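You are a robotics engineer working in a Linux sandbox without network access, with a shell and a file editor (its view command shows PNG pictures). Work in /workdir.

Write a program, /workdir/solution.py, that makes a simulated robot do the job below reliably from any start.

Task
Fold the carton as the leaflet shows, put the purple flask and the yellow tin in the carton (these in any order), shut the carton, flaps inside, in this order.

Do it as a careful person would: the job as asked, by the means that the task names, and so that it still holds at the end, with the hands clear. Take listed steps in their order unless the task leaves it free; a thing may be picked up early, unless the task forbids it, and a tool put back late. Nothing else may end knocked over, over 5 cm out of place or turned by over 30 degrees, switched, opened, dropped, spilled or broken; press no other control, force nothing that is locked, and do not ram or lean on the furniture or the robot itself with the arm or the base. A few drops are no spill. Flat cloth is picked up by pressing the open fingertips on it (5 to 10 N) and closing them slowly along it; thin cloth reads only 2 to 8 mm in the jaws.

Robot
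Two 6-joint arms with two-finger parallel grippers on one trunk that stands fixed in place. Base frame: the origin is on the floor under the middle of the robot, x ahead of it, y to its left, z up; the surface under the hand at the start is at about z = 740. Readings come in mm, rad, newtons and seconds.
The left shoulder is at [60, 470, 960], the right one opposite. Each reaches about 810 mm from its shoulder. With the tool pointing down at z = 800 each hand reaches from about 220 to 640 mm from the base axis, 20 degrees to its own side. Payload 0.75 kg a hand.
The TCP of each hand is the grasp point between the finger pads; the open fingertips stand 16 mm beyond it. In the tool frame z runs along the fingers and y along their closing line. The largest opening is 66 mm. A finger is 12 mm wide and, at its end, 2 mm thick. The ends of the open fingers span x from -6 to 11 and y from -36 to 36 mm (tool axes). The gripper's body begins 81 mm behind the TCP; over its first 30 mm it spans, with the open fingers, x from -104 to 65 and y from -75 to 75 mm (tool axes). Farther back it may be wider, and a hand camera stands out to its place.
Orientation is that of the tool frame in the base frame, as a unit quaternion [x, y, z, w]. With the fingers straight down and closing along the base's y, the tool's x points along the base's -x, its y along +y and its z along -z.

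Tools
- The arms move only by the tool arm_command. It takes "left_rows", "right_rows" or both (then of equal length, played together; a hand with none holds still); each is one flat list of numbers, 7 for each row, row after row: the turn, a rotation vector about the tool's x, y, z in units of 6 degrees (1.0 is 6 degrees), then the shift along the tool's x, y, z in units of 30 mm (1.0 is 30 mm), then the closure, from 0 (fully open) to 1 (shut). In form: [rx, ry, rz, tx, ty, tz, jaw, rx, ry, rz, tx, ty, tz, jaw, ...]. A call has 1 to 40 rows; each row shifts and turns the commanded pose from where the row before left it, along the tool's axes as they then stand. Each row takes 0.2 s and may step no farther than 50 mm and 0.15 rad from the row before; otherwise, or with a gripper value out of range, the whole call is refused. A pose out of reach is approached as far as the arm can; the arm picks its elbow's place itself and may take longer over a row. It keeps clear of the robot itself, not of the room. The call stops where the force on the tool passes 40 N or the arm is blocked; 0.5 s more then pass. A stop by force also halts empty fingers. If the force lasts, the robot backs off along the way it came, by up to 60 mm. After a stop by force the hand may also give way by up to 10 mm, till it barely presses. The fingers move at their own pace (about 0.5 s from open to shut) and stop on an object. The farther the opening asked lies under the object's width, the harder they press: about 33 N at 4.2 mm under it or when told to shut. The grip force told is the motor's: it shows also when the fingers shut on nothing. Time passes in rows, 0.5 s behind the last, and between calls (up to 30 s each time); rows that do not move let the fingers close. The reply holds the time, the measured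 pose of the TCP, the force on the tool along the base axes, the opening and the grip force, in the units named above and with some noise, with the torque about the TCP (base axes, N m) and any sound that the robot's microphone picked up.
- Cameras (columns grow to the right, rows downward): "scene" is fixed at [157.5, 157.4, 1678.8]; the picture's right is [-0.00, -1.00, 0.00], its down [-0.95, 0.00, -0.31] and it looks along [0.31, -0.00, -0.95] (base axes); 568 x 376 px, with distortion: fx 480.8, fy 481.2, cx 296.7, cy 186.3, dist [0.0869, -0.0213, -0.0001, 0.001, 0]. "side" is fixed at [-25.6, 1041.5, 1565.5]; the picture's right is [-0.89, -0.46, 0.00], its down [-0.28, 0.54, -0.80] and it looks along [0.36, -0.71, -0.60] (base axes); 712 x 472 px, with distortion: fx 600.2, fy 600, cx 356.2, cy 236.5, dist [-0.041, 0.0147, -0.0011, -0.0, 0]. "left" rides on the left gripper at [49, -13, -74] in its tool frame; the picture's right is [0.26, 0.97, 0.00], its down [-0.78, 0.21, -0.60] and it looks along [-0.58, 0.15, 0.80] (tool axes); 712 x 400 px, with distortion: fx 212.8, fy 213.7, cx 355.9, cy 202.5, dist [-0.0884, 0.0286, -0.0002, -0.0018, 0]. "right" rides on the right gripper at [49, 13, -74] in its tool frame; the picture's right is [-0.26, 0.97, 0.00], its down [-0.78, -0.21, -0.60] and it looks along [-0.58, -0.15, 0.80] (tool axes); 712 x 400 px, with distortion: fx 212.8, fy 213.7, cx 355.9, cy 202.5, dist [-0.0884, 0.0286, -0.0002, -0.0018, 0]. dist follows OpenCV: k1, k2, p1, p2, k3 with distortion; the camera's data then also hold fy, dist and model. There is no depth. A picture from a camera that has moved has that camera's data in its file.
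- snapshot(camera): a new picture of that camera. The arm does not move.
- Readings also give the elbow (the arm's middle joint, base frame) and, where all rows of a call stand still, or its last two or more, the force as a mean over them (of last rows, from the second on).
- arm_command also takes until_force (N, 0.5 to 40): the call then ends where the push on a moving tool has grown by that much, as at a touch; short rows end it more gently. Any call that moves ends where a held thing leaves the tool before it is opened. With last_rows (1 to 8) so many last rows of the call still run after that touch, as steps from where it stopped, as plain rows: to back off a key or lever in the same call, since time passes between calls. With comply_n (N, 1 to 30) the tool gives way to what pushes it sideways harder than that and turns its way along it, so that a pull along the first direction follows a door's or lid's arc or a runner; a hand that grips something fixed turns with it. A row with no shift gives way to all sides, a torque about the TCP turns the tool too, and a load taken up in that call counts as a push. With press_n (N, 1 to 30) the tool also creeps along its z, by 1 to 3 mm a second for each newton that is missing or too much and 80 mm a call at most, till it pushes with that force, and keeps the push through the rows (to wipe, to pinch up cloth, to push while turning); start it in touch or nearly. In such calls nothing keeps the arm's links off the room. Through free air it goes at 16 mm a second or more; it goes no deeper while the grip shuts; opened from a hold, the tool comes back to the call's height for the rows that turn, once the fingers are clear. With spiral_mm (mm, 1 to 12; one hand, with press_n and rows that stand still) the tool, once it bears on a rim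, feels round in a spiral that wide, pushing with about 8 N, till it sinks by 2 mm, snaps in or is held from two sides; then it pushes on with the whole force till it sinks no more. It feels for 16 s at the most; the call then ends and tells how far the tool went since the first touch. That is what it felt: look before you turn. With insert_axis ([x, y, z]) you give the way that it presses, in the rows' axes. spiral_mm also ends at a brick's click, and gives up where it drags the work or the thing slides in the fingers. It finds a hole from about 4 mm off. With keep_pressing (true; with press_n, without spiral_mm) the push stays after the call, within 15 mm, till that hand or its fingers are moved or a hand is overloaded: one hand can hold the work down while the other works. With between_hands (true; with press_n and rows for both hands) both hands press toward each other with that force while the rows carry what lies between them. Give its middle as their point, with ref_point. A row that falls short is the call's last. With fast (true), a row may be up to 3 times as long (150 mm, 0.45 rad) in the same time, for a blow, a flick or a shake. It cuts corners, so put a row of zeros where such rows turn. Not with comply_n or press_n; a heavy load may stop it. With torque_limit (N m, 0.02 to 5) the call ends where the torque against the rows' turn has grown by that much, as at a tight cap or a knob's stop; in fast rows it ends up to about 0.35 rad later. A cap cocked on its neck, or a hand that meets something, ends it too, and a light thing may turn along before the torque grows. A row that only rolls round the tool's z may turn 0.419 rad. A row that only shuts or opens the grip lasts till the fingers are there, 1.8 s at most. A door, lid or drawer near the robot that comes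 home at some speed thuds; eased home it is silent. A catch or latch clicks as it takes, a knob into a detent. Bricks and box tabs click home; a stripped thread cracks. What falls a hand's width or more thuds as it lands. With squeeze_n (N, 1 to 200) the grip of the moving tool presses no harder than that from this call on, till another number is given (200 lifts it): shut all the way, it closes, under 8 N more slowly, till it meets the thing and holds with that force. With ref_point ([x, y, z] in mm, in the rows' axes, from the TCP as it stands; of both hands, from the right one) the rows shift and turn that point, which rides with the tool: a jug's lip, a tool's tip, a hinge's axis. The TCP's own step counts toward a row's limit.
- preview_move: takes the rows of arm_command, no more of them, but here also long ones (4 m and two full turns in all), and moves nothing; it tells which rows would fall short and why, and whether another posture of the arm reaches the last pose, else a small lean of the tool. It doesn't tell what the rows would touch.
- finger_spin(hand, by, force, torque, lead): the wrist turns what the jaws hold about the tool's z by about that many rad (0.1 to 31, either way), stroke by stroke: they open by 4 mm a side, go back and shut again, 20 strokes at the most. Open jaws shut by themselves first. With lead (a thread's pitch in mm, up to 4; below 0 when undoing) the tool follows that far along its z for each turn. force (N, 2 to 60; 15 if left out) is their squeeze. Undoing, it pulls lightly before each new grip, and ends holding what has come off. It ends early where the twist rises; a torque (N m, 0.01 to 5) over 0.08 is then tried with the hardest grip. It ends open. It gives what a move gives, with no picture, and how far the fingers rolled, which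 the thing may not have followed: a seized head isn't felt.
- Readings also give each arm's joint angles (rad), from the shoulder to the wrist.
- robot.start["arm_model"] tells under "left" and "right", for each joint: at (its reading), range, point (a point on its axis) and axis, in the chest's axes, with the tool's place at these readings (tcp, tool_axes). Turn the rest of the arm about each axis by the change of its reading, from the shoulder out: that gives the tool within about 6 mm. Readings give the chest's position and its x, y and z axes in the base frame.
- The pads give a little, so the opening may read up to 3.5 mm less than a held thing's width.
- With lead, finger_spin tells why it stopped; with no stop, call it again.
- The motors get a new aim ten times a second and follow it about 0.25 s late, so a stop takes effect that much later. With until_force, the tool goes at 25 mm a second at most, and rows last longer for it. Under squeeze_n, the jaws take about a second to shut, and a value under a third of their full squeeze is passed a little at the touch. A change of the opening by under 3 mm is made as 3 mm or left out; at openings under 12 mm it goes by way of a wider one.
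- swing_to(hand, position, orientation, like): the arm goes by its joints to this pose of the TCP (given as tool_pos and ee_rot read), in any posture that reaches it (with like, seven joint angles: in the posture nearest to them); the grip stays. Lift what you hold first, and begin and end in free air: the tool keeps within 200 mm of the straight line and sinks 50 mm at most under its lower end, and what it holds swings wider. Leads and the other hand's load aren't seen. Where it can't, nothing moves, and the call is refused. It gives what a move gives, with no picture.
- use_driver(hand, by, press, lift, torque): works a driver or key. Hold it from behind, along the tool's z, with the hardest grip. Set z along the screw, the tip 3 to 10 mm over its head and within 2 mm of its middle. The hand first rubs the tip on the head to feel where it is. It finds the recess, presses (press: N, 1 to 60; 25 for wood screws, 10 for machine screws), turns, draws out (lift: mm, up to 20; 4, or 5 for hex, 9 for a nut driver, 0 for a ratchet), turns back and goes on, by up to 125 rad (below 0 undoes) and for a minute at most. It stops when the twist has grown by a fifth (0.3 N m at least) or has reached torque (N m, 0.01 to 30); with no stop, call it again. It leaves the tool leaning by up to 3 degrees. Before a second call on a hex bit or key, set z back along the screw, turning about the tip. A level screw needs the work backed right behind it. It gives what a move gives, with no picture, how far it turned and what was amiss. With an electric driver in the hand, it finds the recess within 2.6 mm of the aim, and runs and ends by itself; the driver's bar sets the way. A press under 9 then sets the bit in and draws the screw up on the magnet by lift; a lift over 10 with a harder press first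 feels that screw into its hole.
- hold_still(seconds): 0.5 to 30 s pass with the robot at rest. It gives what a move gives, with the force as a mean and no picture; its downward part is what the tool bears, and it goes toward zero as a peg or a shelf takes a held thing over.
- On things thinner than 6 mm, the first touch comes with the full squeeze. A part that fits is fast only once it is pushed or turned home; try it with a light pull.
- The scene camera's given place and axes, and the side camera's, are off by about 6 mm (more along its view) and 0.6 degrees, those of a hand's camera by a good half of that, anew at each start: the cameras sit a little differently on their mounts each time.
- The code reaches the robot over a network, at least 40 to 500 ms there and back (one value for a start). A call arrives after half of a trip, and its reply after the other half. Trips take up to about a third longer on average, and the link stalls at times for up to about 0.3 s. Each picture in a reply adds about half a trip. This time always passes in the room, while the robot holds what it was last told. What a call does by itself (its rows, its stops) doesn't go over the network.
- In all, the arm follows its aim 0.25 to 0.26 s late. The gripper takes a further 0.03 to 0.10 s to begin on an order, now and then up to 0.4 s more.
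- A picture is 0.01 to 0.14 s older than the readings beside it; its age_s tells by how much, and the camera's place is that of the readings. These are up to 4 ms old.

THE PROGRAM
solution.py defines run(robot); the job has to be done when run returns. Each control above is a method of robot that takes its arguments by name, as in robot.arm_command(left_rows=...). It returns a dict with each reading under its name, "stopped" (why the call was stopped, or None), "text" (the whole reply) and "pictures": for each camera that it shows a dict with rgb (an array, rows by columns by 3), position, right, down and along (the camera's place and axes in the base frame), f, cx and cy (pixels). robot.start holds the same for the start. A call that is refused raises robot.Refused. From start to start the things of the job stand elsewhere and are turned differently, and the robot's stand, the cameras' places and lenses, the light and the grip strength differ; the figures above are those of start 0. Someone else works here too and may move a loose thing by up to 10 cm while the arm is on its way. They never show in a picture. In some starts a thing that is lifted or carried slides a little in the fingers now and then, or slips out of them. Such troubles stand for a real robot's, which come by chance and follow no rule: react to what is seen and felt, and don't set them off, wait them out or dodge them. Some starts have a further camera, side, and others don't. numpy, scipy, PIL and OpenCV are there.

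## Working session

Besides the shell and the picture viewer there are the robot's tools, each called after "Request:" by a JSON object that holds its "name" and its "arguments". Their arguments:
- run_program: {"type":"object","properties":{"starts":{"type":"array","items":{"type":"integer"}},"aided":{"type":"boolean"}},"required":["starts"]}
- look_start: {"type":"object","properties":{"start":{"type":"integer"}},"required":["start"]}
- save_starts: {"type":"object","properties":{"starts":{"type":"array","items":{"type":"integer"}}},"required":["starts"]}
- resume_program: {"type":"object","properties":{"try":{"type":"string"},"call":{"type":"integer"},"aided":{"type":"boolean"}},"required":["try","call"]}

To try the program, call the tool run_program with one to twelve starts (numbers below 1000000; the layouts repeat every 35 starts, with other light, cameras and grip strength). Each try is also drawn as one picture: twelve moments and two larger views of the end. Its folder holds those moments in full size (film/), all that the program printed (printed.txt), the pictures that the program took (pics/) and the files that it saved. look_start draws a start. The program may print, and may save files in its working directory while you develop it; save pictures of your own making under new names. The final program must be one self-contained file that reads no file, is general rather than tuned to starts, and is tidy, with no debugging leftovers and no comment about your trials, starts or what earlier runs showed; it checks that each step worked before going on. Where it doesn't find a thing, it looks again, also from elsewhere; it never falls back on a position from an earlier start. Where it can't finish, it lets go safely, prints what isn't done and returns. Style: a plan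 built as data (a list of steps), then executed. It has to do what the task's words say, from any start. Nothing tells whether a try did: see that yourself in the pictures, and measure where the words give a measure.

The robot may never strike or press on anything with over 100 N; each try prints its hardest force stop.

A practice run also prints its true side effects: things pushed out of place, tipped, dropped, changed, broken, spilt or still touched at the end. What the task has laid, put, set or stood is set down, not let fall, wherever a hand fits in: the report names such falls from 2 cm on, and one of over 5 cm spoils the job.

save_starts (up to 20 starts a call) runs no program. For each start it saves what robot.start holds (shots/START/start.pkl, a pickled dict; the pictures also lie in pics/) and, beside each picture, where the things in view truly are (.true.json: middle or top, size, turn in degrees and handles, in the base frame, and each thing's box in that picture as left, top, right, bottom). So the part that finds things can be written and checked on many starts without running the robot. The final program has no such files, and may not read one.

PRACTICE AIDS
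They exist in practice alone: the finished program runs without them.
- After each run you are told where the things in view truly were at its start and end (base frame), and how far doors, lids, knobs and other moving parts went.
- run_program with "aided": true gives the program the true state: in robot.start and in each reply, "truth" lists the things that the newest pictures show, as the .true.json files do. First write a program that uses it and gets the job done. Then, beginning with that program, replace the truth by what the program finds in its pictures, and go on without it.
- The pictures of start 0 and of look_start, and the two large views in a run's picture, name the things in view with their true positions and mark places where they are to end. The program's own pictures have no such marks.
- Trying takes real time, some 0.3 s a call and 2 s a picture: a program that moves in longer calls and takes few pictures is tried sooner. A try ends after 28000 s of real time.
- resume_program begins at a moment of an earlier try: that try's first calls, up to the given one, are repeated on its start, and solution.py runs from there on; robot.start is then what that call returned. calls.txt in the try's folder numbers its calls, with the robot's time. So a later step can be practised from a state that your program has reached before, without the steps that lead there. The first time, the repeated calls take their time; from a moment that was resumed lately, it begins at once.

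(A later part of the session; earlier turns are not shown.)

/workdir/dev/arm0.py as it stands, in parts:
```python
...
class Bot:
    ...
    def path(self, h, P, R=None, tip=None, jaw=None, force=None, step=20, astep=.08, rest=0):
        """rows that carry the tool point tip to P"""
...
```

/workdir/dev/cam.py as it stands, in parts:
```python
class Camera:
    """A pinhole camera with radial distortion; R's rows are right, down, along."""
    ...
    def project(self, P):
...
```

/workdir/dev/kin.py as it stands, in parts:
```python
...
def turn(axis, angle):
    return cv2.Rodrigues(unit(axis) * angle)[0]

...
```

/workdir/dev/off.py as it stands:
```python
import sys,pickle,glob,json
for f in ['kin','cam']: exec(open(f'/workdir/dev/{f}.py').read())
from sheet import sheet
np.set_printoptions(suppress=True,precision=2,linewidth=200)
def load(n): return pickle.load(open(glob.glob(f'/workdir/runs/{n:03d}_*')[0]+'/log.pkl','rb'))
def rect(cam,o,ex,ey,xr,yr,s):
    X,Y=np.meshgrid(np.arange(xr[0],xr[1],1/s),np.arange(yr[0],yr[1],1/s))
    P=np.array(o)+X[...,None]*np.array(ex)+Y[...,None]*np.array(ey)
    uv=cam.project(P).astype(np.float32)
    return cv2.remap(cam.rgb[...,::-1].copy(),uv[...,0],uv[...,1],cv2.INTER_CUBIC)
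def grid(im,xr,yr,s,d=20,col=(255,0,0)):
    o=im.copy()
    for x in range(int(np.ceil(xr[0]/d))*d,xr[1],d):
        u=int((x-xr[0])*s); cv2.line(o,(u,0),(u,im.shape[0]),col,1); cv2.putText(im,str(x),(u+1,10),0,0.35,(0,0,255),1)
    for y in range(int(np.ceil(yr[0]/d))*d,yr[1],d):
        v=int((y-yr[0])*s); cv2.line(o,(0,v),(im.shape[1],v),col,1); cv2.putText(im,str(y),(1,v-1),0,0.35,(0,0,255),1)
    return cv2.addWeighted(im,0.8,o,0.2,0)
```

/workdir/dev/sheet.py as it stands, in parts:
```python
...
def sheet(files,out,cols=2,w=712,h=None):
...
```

View /workdir/tmp/s.png

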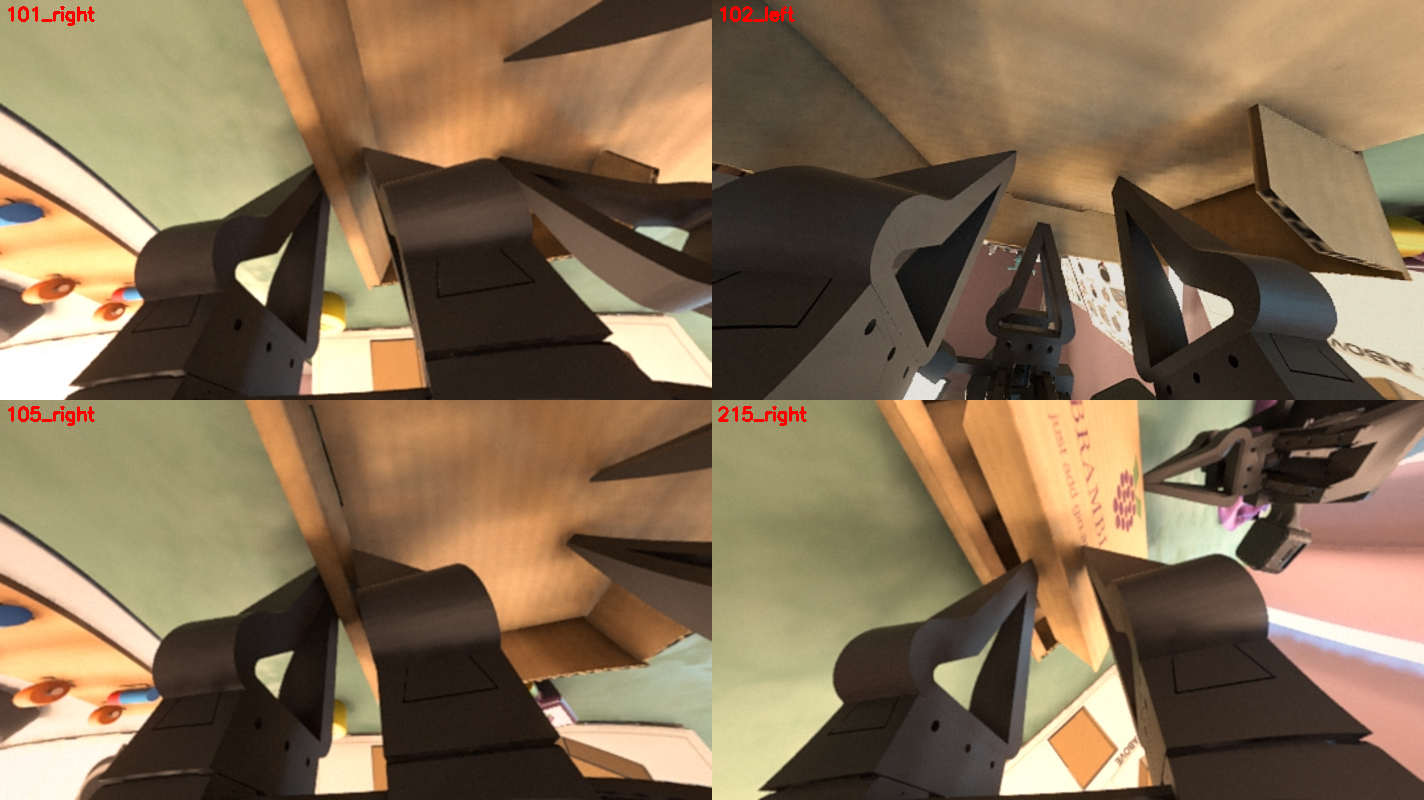

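```bash
cd /workdir/dev; python3 - <<'EOF'
from off import *
ims=[]
for st in [4,19,12,7]:
    L=pickle.load(open(f'/workdir/runs/006_start{st}/log.pkl','rb'))
    for name in('purple flask','yellow tin'):
        c=[]
        for e in L:
            if e['kind']=='pic' and e['cam'] in('left','right'):
                t=[t for t in e['truth'] if t['name']==name]
                if t:
                    cam=Camera(e['pic']);b=t[0]['box'];u,v=(b[0]+b[2])//2,(b[1]+b[3])//2
                    if 60<u<650 and 40<v<200: c.append(((b[2]-b[0])*(b[3]-b[1]),u,v,cam))
        c.sort(key=lambda a:-a[0])
        for _,u,v,cam in c[:2]:
            ims.append(cv2.getRectSubPix(cam.rgb[...,::-1].copy(),(130,100),(float(u),float(v))))
for st in range(16):
    d=pickle.load(open(f'/workdir/shots/{st}/start.pkl','rb'));cam=Camera(d['pictures']['scene'])
    T=json.load(open(f'/workdir/shots/{st}/pics/000_scene.true.json')); T=T['things'] if isinstance(T,dict) else T
    t=[t for t in T if t['name']==('purple flask','yellow tin')[st%2==0]][0];b=t['box']
    ims.append(cv2.getRectSubPix(cam.rgb[...,::-1].copy(),(78,60),((b[0]+b[2])/2,(b[1]+b[3])/2)))
sheet(ims,'/workdir/tmp/s.png',8,190)
EOF
grep -n "def \|pose" e5.py | head -20; ls -la e*.py
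```

```text
1:def run(robot):
16:        def arc(th, r=38, pre=13, below=1.4, tan=0):
-rw-r--r-- 1 agent agent 1121 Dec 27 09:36 e1.py
-rw-r--r-- 1 agent agent 1367 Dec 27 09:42 e2.py
-rw-r--r-- 1 agent agent 1261 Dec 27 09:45 e3.py
-rw-r--r-- 1 agent agent 1136 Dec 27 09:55 e4.py
-rw-r--r-- 1 agent agent 1826 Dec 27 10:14 e5.py
-rw-r--r-- 1 agent agent 1457 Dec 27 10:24 e6.pyTraceback (most recent call last):
  File "<stdin>", line 11, in <module>
KeyError: 'box'
```

View /workdir/tmp/s.png

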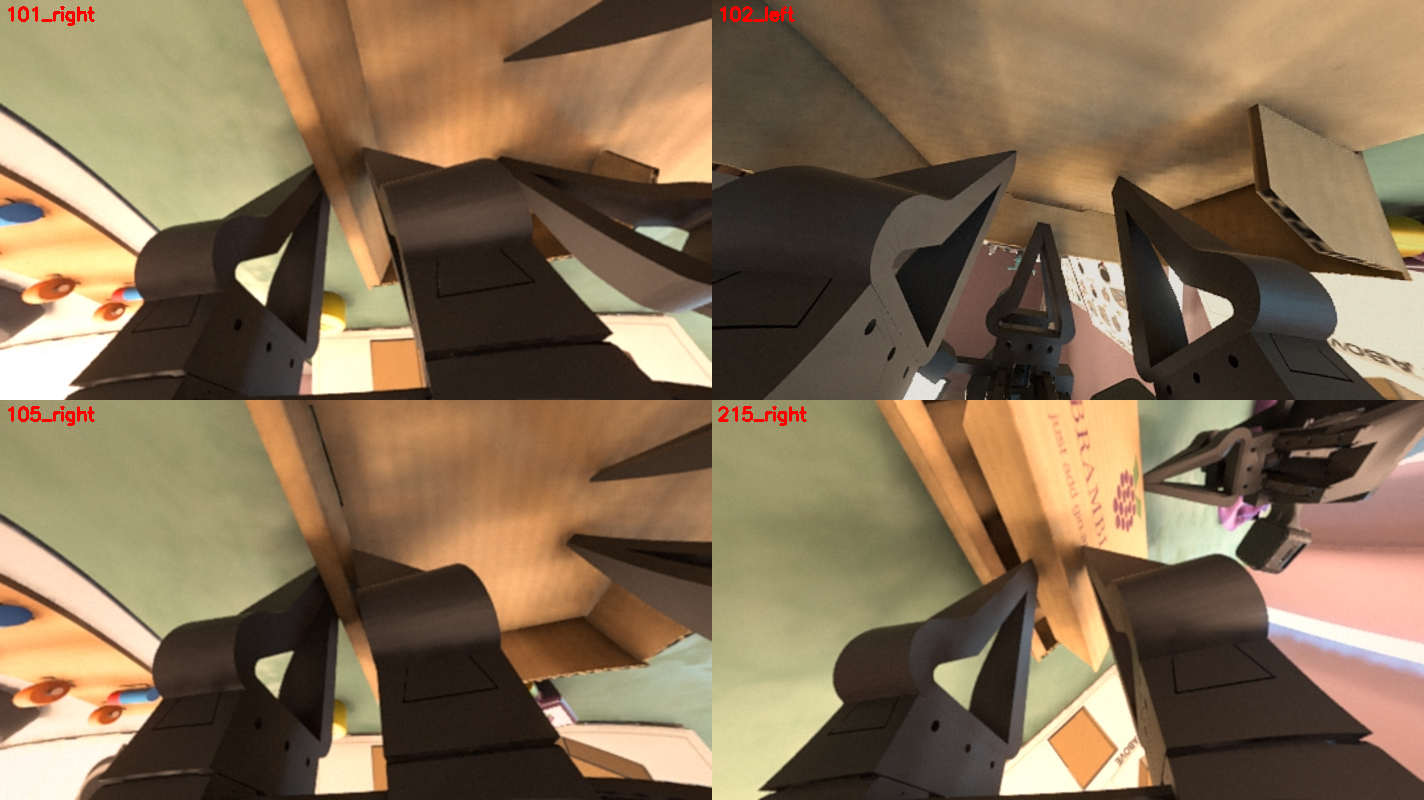

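```bash
cd /workdir/dev; python3 - <<'EOF'
from off import *
ims=[]
for st in [4,19,12,7]:
    L=pickle.load(open(f'/workdir/runs/006_start{st}/log.pkl','rb'))
    for name in('purple flask','yellow tin'):
        c=[]
        for e in L:
            if e['kind']=='pic' and e['cam'] in('left','right'):
                t=[t for t in e['truth'] if t['name']==name]
                if t:
                    cam=Camera(e['pic']);u,v=cam.project(t[0]['centre'])
                    if 60<u<650 and 40<v<140: c.append((np.linalg.norm(cam.p-t[0]['centre']),u,v,cam))
        c.sort(key=lambda a:a[0])
        for _,u,v,cam in c[:2]:
            ims.append(cv2.getRectSubPix(cam.rgb[...,::-1].copy(),(156,120),(float(u),float(v))))
for st in range(20):
    d=pickle.load(open(f'/workdir/shots/{st}/start.pkl','rb'));cam=Camera(d['pictures']['scene'])
    T=json.load(open(f'/workdir/shots/{st}/pics/000_scene.true.json')); T=T['things'] if isinstance(T,dict) else T
    t=[t for t in T if t['name']==('purple flask','yellow tin')[st%2==0]][0];b=t['box']
    ims.append(cv2.getRectSubPix(cam.rgb[...,::-1].copy(),(78,60),((b[0]+b[2])/2,(b[1]+b[3])/2)))
sheet(ims,'/workdir/tmp/s.png',8,190)
EOF
cat e3.py
```

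```text
def run(robot):
    b = Bot(robot)
    o, C = truth_frame(robot.start['truth'])
    rng = np.random.default_rng(int(o[0]))
    home = {'left': [300, 400, 1000], 'right': [300, -400, 1000]}
    try:
        b.play({h: b.line(h, home[h], pointing(0, 0)) for h in home})
        b.snap('scene'); b.snap('side')
        for h, s in (('left', -1), ('right', 1)):
            k = 0
            while k < 22:
                R = C @ turn([0, 1, 0], np.radians(rng.uniform(-20, 20))) @ pointing(90 * s, rng.uniform(-5, 40), rng.uniform(-60, 60))
                P = np.array([rng.uniform(-60, 90), rng.uniform(-110, 200), rng.uniform(45, 140)])
                p = o + C @ P
                q = b.q(h); ok = True
                path = b.line(h, p, R, jaw=[0, 0, 1][k % 3])
                for p1, R1, _ in path:
                    q1, e = b.chain[h].inverse(p1, R1, q)
                    if e > 0.5 or q1[1] > 1.17 or q1[4] < 0.25 or np.abs(q1 - q).max() > 0.35 or abs(q1[5]) > 2.9: ok = False
                    q = q1
                if not ok: continue
                b.play({h: path}); b.snap(h); k += 1
            b.play({h: b.line(h, b.cmd[h][0] + [0, 0, 80], jaw=0)})
            b.play({h: b.line(h, home[h], pointing(0, 0))})
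    finally:
        save()
```

View /workdir/tmp/s.png

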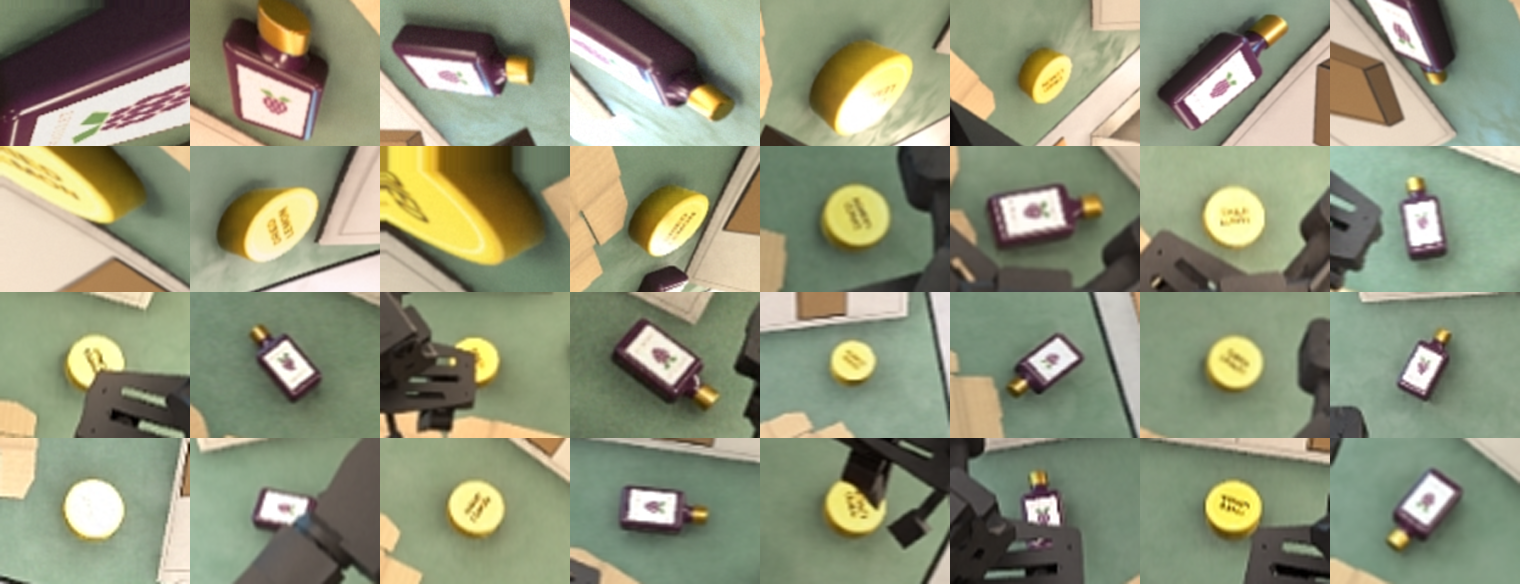

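```bash
cd /workdir; cat dev/s2.py; ls runs/035_start4; cat runs/035_start4/printed.txt | tail -12; python3 - <<'EOF'
import pickle,glob,numpy as np
for f in sorted(glob.glob('/workdir/runs/0*/log.pkl'))[:8]:
    L=pickle.load(open(f,'rb'))
    for e in L:
        if e.get('call')=='preview_move' or e.get('kind')=='preview': print(f,e['r']['text'][:600]); break
d=pickle.load(open('/workdir/shots/0/start.pkl','rb'))
print(d.keys()); print({k:v for k,v in d['pictures']['left'].items() if k!='rgb'})
for s in range(20):
    d=pickle.load(open(f'/workdir/shots/{s}/start.pkl','rb')); p=d['pictures']
    print(s,np.round(p['scene']['position']),p['scene']['rgb'].shape[:2],round(p['scene']['f']),'side' in p,p['left']['rgb'].shape[:2],round(p['left']['f']),np.round(d['left_tool_pos']),np.round(d['right_tool_pos']),np.round(d['chest position']))
EOF
```

```text
RESUME = (18, 6)
def script(job, rig, s, L, R):
    arm = R; hinge, out, w = np.array([81.5, -35, 0]), X, 38
    def pose(th, a, d):
        v = np.array([a + w * cos(th) + HALF * sin(th), HALF + w * sin(th) - HALF * cos(th) - THICK])
        gap = math.sqrt(v @ v - d * d); roll = math.degrees(math.atan2(v[1], v[0]) - math.atan2(d, gap))
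        Rm = job.frame.R @ attitude(out, roll, -Y)
        return job.frame(hinge - out * a + Z * THICK), Rm, fingertip(Rm, -job.frame.R @ out, gap), gap
    def rep(tag):
        r = s.log[-1]['r']; show(job, f"{tag} op{arm.opening:.1f}/{arm.gap:.1f} g{r[arm.name + '_grasp_force']:.1f}", arm)
    f = job.frame; a = 23
    P, Rm, tip, gap = pose(0, a, 0)
    arm.to(P, step=4); arm.to(force=-20 * Z)
    arm.to(P, Rm, tip, gap); arm.bite = 6; arm.to(force=-20 * Z - 3 * f.R @ out); arm.wait(4)
    for th in range(5, 31, 5): arm.to(*pose(th, a, 0), rows=2)
    rig.play(squeeze_n=11); rep('prised')
    arm.wait(8)
    arm.bite = 0; arm.to(gap=66, rows=3)
    d = 6; P, Rm, tip, gap = pose(12, a, d)
    arm.to(P, Rm, fingertip(Rm, -f.R @ out), 66, rows=3); rig.play(); rep('seated')
    arm.to(P, Rm, tip, gap); arm.bite = 12; arm.wait(3); rig.play(squeeze_n=8); rep('squeeze')
    a = 21
    for th in (30, 50): arm.to(*pose(th, a, d), rows=4)
    arm.wait(10); rig.play(); rep('B1'); d = 15
    arm.to(*pose(24, a, d), rows=6); rig.play(); rep('back')
    for th in (50, 75): arm.to(*pose(th, a, d), rows=4)
    rig.play(); rep('B2'); keep(job)
    for th, a, d in ((78, 15, 23), (82, 9, 29), (86, 4, 34), (90, 1.4, 36.6)):
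        arm.to(*pose(th, a, d), force=-10 * Z, rows=3); rig.play(squeeze_n=14); rep(f'{th} roll{np.degrees(np.arccos(-arm.pose()[1][2, 2])):.0f}')
    def grip(th, r):
        Rm = f.R @ attitude(out, th - 90, -Y)
        return f(hinge + Z * HALF + r * (out * cos(th) + Z * sin(th))), Rm
    arm.to(*grip(90, 5), tip=[2.5, 0, 16], gap=3, rows=2); arm.bite = 3; arm.wait(3); rig.play(squeeze_n=200); rep('pinched')
    arm.to(force=-5 * Z)
    for th in (105, 120, 132, 140):
        arm.to(*grip(th, 7), rows=4); rig.play(); rep(th)
    rig.pause(6); rep('held')
    for th in (110, 85): arm.to(*grip(th, 7), rows=4)
    arm.bite = 0; arm.to(force=[0, 0, 0], gap=30, rows=3); job.rise(arm, 70); rig.play(); s.snapshot(camera='scene'); show(job, 'end'); keep(job)
calls.txt
film
film.png
log.pkl
pics
printed.txt
solution.py
state112.pkl
state98.pkl
  File "solution.py", line 641, in script
    job.fold_flap(150)
    ~~~~~~~~~~~~~^^^^^
  File "solution.py", line 610, in fold_flap
    self.overbend(arm, c, hand, 10, peak)
    ~~~~~~~~~~~~~^^^^^^^^^^^^^^^^^^^^^^^^
  File "solution.py", line 473, in overbend
    self.rig.play()
    ~~~~~~~~~~~~~^^
  File "solution.py", line 296, in play
    raise Trouble(f"a move was cut short: {reply['stopped'] or 'out of reach'}")
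<run_path>.Trouble: a move was cut short: stopped in row 21 (left hand): the force on the tool passed its limit at 40 N (the readings are from after the stop); the commanded pose is now the measured one
dict_keys(['stopped', 'text', 'clock', 'left_tool_pos', 'left_ee_rot', 'left_wrist_force', 'left_wrist_torque', 'left_opening', 'left_grasp_force', 'left_joint angles', 'left_elbow', 'right_tool_pos', 'right_ee_rot', 'right_wrist_force', 'right_wrist_torque', 'right_opening', 'right_grasp_force', 'right_joint angles', 'right_elbow', 'chest position', 'chest axes', 'pictures', 'arm_model'])
{'position': array([ 309.3,  282.7, 1142.7]), 'right': array([-0.2546,  0.967 ,  0.007 ]), 'down': array([0.7811, 0.2014, 0.5911]), 'along': array([ 0.5701,  0.1559, -0.8066]), 'f': 212.8, 'cx': 355.9, 'cy': 202.5, 'fy': 213.7, 'dist': array([-0.0884,  0.0286, -0.0002, -0.0018,  0.    ]), 'model': 'radial', 'age_s': 0.112}
0 [ 158.  157. 1679.] (376, 568) 481 True (400, 712) 213 [ 357.  296. 1067.] [ 289.  -23. 1016.] [ -0.  -0. 960.]
1 [ 211. -176. 1669.] (376, 568) 508 True (400, 712) 213 [396. 136. 965.] [ 330. -129. 1050.] [  0.  -0. 960.]
2 [ 221. -129. 1707.] (376, 568) 428 True (400, 712) 213 [ 339.  104. 1042.] [ 310. -172. 1065.] [  0.   0. 960.]
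3 [ 180. -183. 1669.] (376, 568) 375 True (400, 712) 213 [350.  53. 999.] [ 440. -284. 1017.] [  0.   0. 960.]
4 [ 193.  -65. 1690.] (376, 568) 405 True (400, 712) 213 [ 336.  113. 1037.] [ 357. -217. 1058.] [  0.   0. 960.]
5 [ 222.  -93. 1783.] (376, 568) 422 True (400, 712) 213 [342. 696. 964.] [ 403. -253. 1007.] [  0.   0. 960.]
6 [ -45.   28. 2040.] (376, 568) 508 True (400, 712) 213 [ 340.   97. 1040.] [ 377. -180. 1008.] [ -0.   0. 960.]
7 [  85. -151. 1678.] (376, 568) 508 True (400, 712) 213 [348.  68. 994.] [ 414. -295.  985.] [ -0.   0. 960.]
8 [  -7.  206. 2185.] (376, 568) 508 True (400, 712) 213 [395. 282. 982.] [ 371. -657. 1009.] [ -0.   0. 960.]
9 [ 145.  295. 1803.] (376, 568) 414 True (400, 712) 213 [322. 720. 984.] [ 314. -164. 1052.] [  0.  -0. 960.]
10 [ 230.   96. 1708.] (376, 568) 407 True (400, 712) 213 [395. 260. 974.] [ 351.  -44. 1000.] [  0.  -0. 960.]
11 [ 255.  -76. 1718.] (376, 568) 338 True (400, 712) 213 [ 282.   67. 1045.] [ 425. -284. 1020.] [ -0.   0. 960.]
12 [ 475. -379. 1886.] (376, 568) 508 True (400, 712) 213 [ 324.  144. 1053.] [ 317. -725.  970.] [ -0.  -0. 960.]
13 [ -91.  179. 1962.] (376, 568) 508 True (400, 712) 213 [ 281.   74. 1052.] [ 353. -226. 1031.] [  0.  -0. 960.]
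14 [ 176. -116. 1922.] (376, 568) 508 True (400, 712) 213 [ 350.  230. 1070.] [ 380. -641.  988.] [ -0.  -0. 960.]
15 [ 207.  -24. 1706.] (376, 568) 402 True (400, 712) 213 [344.  85. 968.] [ 428. -286. 1022.] [  0.   0. 960.]
16 [ 102. -188. 1671.] (376, 568) 426 True (400, 712) 213 [343.  86. 992.] [ 389. -244. 1058.] [ -0.   0. 960.]
17 [ 174.  134. 1714.] (376, 568) 404 True (400, 712) 213 [ 345.  237. 1073.] [ 281.  -72. 1044.] [  0.   0. 960.]
18 [  82. -104. 1642.] (376, 568) 419 True (400, 712) 213 [ 276.   88. 1055.] [ 321. -149. 1032.] [  0.  -0. 960.]
19 [ 222.  -62. 1674.] (376, 568) 424 True (400, 712) 213 [325. 139. 997.] [ 336. -113. 1034.] [  0.  -0. 960.]
```

```bash
cd /workdir; for r in 031 032 033 034; do echo "== $r"; sed -n '/^RESUME/,$p' runs/${r}_*/solution.py; tail -7 runs/${r}_*/printed.txt | cut -c1-220; done
```

```text
== 031
RESUME = (30, 80)
def script(job, rig, s, L, R):
    f = job.frame
    rig.anchor(L, 10); rig.anchor(R, 10); keep(job)
    Rm = f.R @ attitude(Y, 10, -Y)
    R.swing(f(0, -69, 90), Rm, [2.5, 0, 16], 60); R.to(f(0, -69, 48)); R.to(f(0, -69, 42), step=3); rig.play(); show(job, 'on', R)
    for F in (5, 10, 15, 20, 25):
        R.to(force=-F * Z); R.wait(2); rig.play(); show(job, f'F{F}', R); print(s.truth['top']['now'], s.truth['inner']['now'])
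    job.rise(R); rig.play(); show(job, 'off', R); print(s.truth['top']['now'], s.truth['inner']['now'])
    job.park(R); rig.play(); keep(job)
81.5 97.3
88 F20 r(0.3 -70.1 40.4) e(-0.7 -1.0 -1.6) F(-0.6 -0.4 -17.6) C351,-47,743 y4 t1 top=83 inner=96 pk26
82.6 96.2
89 F25 r(0.0 -70.8 40.3) e(-1.0 -1.7 -1.7) F(0.0 0.6 -23.4) C351,-47,745 y4 t3 top=84 inner=95 pk27
84.3 94.6
90 off r(2.2 -67.3 112.3) e(1.1 0.8 2.3) F(-0.1 0.6 -1.8) C351,-48,742 y4 t0  pk8
84.5 94.4
== 032
RESUME = (31, 91)
def script(job, rig, s, L, R):
    job.hold(R, (0, -5)); rig.play(); job.look()
    job.fold_ear(-1, 1); job.park(L); job.rise(R)
    job.hold(R, (0, 140), tilt=42); rig.play(); job.look(); keep(job)
    job.fold_wing(1, 135); job.fold_wing(-1, 135); keep(job)
    job.fold_flap(150)
    job.park(L, R); rig.play(); s.snapshot(camera='scene'); show(job, 'end'); keep(job)
    ~~~~~~~~~~~~^^^^^^^
  File "solution.py", line 586, in fold_ear
    self.rig.play()
    ~~~~~~~~~~~~~^^
  File "solution.py", line 296, in play
    raise Trouble(f"a move was cut short: {reply['stopped'] or 'out of reach'}")
<run_path>.Trouble: a move was cut short: out of reach
== 033
RESUME = (31, 91)
def script(job, rig, s, L, R):
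    job.hold(R, (0, -5)); rig.play(); job.look()
    job.fold_ear(-1, 1); job.park(L); job.rise(R)
    job.hold(R, (0, 140), tilt=42); rig.play(); job.look(); keep(job)
    job.fold_wing(1, 135); job.fold_wing(-1, 135); keep(job)
    job.fold_flap(150)
    job.park(L, R); rig.play(); s.snapshot(camera='scene'); show(job, 'end'); keep(job)
    ~~~~~~~~~~~~^^^^^^^
  File "solution.py", line 586, in fold_ear
    self.rig.play()
    ~~~~~~~~~~~~~^^
  File "solution.py", line 296, in play
    raise Trouble(f"a move was cut short: {reply['stopped'] or 'out of reach'}")
<run_path>.Trouble: a move was cut short: out of reach
== 034
RESUME = (31, 91)
def probe(rig, arm, P, R, tip, d):
    arm.swing(P + 100 * Z + 60 * X, R, tip, 66); n0 = len(arm.rows); arm.rows = arm.rows[::3] + arm.rows[-1:]; n0 = len(arm.rows); keep_ = arm.sent; aim = None
    rows = arm.rows + [(P + d * k - R @ tip, R, 0) for k in range(40 - n0)]
    flat = arm.encode(rows); arm.sent = keep_; arm.rows = []
    r = rig.robot.robot.preview_move(**{arm.name + '_rows': flat})
    m = re.search(r'rows? (\d+)[^\n]{0,90}', r['text'])
    return ((P + d * (int(m[1]) - 1 - n0)).round(), m[0][-70:]) if m else r['text'][:100]
def script(job, rig, s, L, R):
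    if type(s.robot).__name__ == 'Mock': return
    tip = np.array([2.5, 0, 16]); aim = L.aim.copy()
    for y in (60, -40, 200):
        for name, Rm in (('ear', attitude(-Y, 18, -Y)), ('ear+6', rot(Y, 6) @ attitude(-Y, 18, -Y)), ('ear-10', rot(Y, -10) @ attitude(-Y, 18, -Y)), ('vert', attitude(-Y, 0, -Y))):
            for z in (750, 775):
                L.aim = aim.copy(); print(y, name, z, probe(rig, L, np.array([280., y, z]), Rm, tip, -4 * X))
200 ear 775 (array([232., 200., 775.]), ', 26, 27, 28, 29, 30, 31, 32, 33, 34, 35, 36, 37, 38, 39, 40 (row 20: ')
200 ear+6 750 (array([232., 200., 750.]), ', 26, 27, 28, 29, 30, 31, 32, 33, 34, 35, 36, 37, 38, 39, 40 (row 20: ')
200 ear+6 775 (array([228., 200., 775.]), ', 27, 28, 29, 30, 31, 32, 33, 34, 35, 36, 37, 38, 39, 40 (row 21: the ')
200 ear-10 750 (array([264., 200., 750.]), ', 18, 19, 20, 21, 22, 23, 24, 25, 26, 27, 28, 29, 30, 31, 32, 33, 34, ')
200 ear-10 775 (array([244., 200., 775.]), ', 23, 24, 25, 26, 27, 28, 29, 30, 31, 32, 33, 34, 35, 36, 37, 38, 39, ')
200 vert 750 (array([232., 200., 750.]), ', 27, 28, 29, 30, 31, 32, 33, 34, 35, 36, 37, 38, 39, 40 (row 21: the ')
200 vert 775 (array([232., 200., 775.]), ', 27, 28, 29, 30, 31, 32, 33, 34, 35, 36, 37, 38, 39, 40 (row 21: the ')
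```

```bash
cd /workdir/dev; cat > /workdir/tmp/col.py <<'EOF'
import sys; sys.path.insert(0,'/workdir/dev')
from off import *
for st in range(20):
    d=pickle.load(open(f'/workdir/shots/{st}/start.pkl','rb'))
    T={}
    for f in glob.glob(f'/workdir/shots/{st}/pics/*.true.json'):
        t=json.load(open(f)); t=t if isinstance(t,list) else t['things']
        for x in t: T[x['name']]=x
    c=T['carton'];C=turn([0,0,1],np.radians(c['yaw']+1e-6));o=np.r_[c['centre'][:2],740]
    out=[]
    for cn in('scene','left','right'):
        cam=Camera(d['pictures'][cn]);f=cv2.GaussianBlur(cam.rgb.astype(np.float32),(0,0),1)+3
        def samp(P):
            uv=np.round(cam.project(P)).astype(int);uv=uv[(uv>=0).all(1)&(uv[:,0]<f.shape[1])&(uv[:,1]<f.shape[0])]
            v=f[uv[:,1],uv[:,0]];return v[v[:,1]>105]
        G=np.array([(x,y,0) for x in range(-50,51,5) for y in range(-100,221,5)])
        a=samp(o+G@C.T)
        G=np.array([(x,y,740) for x in range(250,581,6) for y in range(-100,301,6)]);l=(G-o)@C
        b=samp(G[(abs(l[:,0])>150)|(l[:,1]>310)|(l[:,1]<-190)])
        s=''
        for v in(a,b):
            if len(v)<40: s+=' '*22;continue
            r,bb=np.log(v[:,0]/v[:,1]),np.log(v[:,2]/v[:,1])
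            s+='%5.2f %5.2f %5.2f|%5.2f '%(*np.percentile(r,[15,50,80]),np.median(bb))
        out.append(s)
    print('%2d'%st,' // '.join(out))
EOF
python3 /workdir/tmp/col.py
```

```text
 0  0.10  0.13  0.14|-0.27 -0.21 -0.19 -0.16|-0.19  //  0.10  0.12  0.13|-0.27 -0.18 -0.16 -0.13|-0.19  //  0.10  0.12  0.14|-0.27 -0.19 -0.16 -0.14|-0.19 
 1  0.19  0.20  0.21|-0.32 -0.18 -0.13 -0.11|-0.18  //  0.14  0.17  0.17|-0.29 -0.19 -0.15 -0.13|-0.17  //  0.15  0.30  0.31|-0.35 -0.07 -0.01  0.00|-0.27 
 2  0.15  0.20  0.22|-0.30 -0.12 -0.10 -0.07|-0.20  //  0.07  0.16  0.19|-0.28 -0.17 -0.14 -0.10|-0.17  //  0.19  0.21  0.22|-0.31 -0.17 -0.14 -0.10|-0.15 
 3  0.13  0.14  0.15|-0.27 -0.22 -0.19 -0.15|-0.11  //  0.16  0.17  0.18|-0.31 -0.20 -0.18 -0.16|-0.15  //  0.22  0.23  0.23|-0.33 -0.16 -0.14 -0.12|-0.16 
 4  0.16  0.18  0.19|-0.32 -0.16 -0.13 -0.11|-0.18  //  0.16  0.20  0.22|-0.33 -0.15 -0.12 -0.10|-0.19  //  0.26  0.30  0.31|-0.37 -0.07 -0.05 -0.02|-0.19 
 5  0.19  0.20  0.21|-0.34 -0.18 -0.14 -0.12|-0.22  //                       -0.17 -0.15 -0.14|-0.16  //  0.19  0.19  0.19|-0.34 -0.21 -0.18 -0.17|-0.18 
 6  0.21  0.23  0.24|-0.36 -0.17 -0.09 -0.08|-0.26  //  0.14  0.17  0.17|-0.30 -0.23 -0.20 -0.16|-0.14  //  0.17  0.19  0.20|-0.33 -0.20 -0.17 -0.14|-0.13 
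 7  0.17  0.19  0.20|-0.32 -0.16 -0.15 -0.13|-0.22  //  0.16  0.17  0.19|-0.31 -0.19 -0.17 -0.16|-0.17  //  0.18  0.18  0.19|-0.32 -0.22 -0.20 -0.19|-0.14 
 8  0.15  0.16  0.16|-0.23 -0.16 -0.14 -0.13|-0.12  //  0.05  0.09  0.12|-0.20 -0.21 -0.19 -0.16|-0.08  //                                             
 9  0.12  0.13  0.15|-0.26 -0.24 -0.23 -0.21|-0.14  // -0.00  0.00  0.00|-0.10                        //  0.10  0.11  0.13|-0.24 -0.23 -0.22 -0.21|-0.14 
10  0.17  0.18  0.19|-0.28 -0.15 -0.13 -0.10|-0.19  //  0.10  0.13  0.15|-0.28 -0.19 -0.16 -0.14|-0.20  //  0.17  0.18  0.20|-0.29 -0.14 -0.12 -0.11|-0.20 
11  0.18  0.19  0.19|-0.30 -0.17 -0.15 -0.13|-0.12  //  0.13  0.16  0.18|-0.27 -0.16 -0.14 -0.12|-0.11  //  0.17  0.18  0.19|-0.29 -0.18 -0.16 -0.14|-0.10 
12  0.15  0.16  0.17|-0.24 -0.18 -0.16 -0.14|-0.10  //  0.18  0.20  0.21|-0.25 -0.15 -0.13 -0.10|-0.10  //                                             
13  0.20  0.21  0.22|-0.33 -0.16 -0.14 -0.10|-0.16  //  0.15  0.18  0.20|-0.28 -0.17 -0.13 -0.02|-0.14  //  0.18  0.19  0.20|-0.31 -0.19 -0.17 -0.15|-0.12 
14  0.17  0.19  0.21|-0.33 -0.10 -0.08 -0.07|-0.24  //  0.08  0.11  0.13|-0.26 -0.12 -0.10 -0.08|-0.21  //                                             
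15  0.14  0.16  0.16|-0.28 -0.23 -0.19 -0.17|-0.14  //  0.14  0.16  0.17|-0.27 -0.23 -0.18  0.03|-0.15  //                       -0.21 -0.20 -0.17|-0.15 
16  0.18  0.19  0.20|-0.30 -0.16 -0.14 -0.13|-0.18  //  0.16  0.18  0.19|-0.27 -0.18 -0.15 -0.13|-0.14  //  0.20  0.21  0.21|-0.29 -0.16 -0.15 -0.13|-0.13 
17  0.17  0.19  0.20|-0.26 -0.15 -0.13 -0.11|-0.17  //  0.16  0.17  0.17|-0.25 -0.19 -0.16 -0.10|-0.12  //  0.13  0.14  0.15|-0.24 -0.20 -0.16 -0.15|-0.15 
18  0.19  0.20  0.20|-0.30 -0.19 -0.15 -0.11|-0.16  //  0.07  0.14  0.18|-0.29 -0.19 -0.16 -0.13|-0.14  //  0.19  0.21  0.22|-0.33 -0.17 -0.15 -0.09|-0.15 
19  0.14  0.15  0.16|-0.27 -0.20 -0.18 -0.09|-0.16  //  0.20  0.21  0.23|-0.31 -0.13 -0.11 -0.09|-0.19  //  0.19  0.21  0.22|-0.28 -0.12 -0.09  0.02|-0.19 
```

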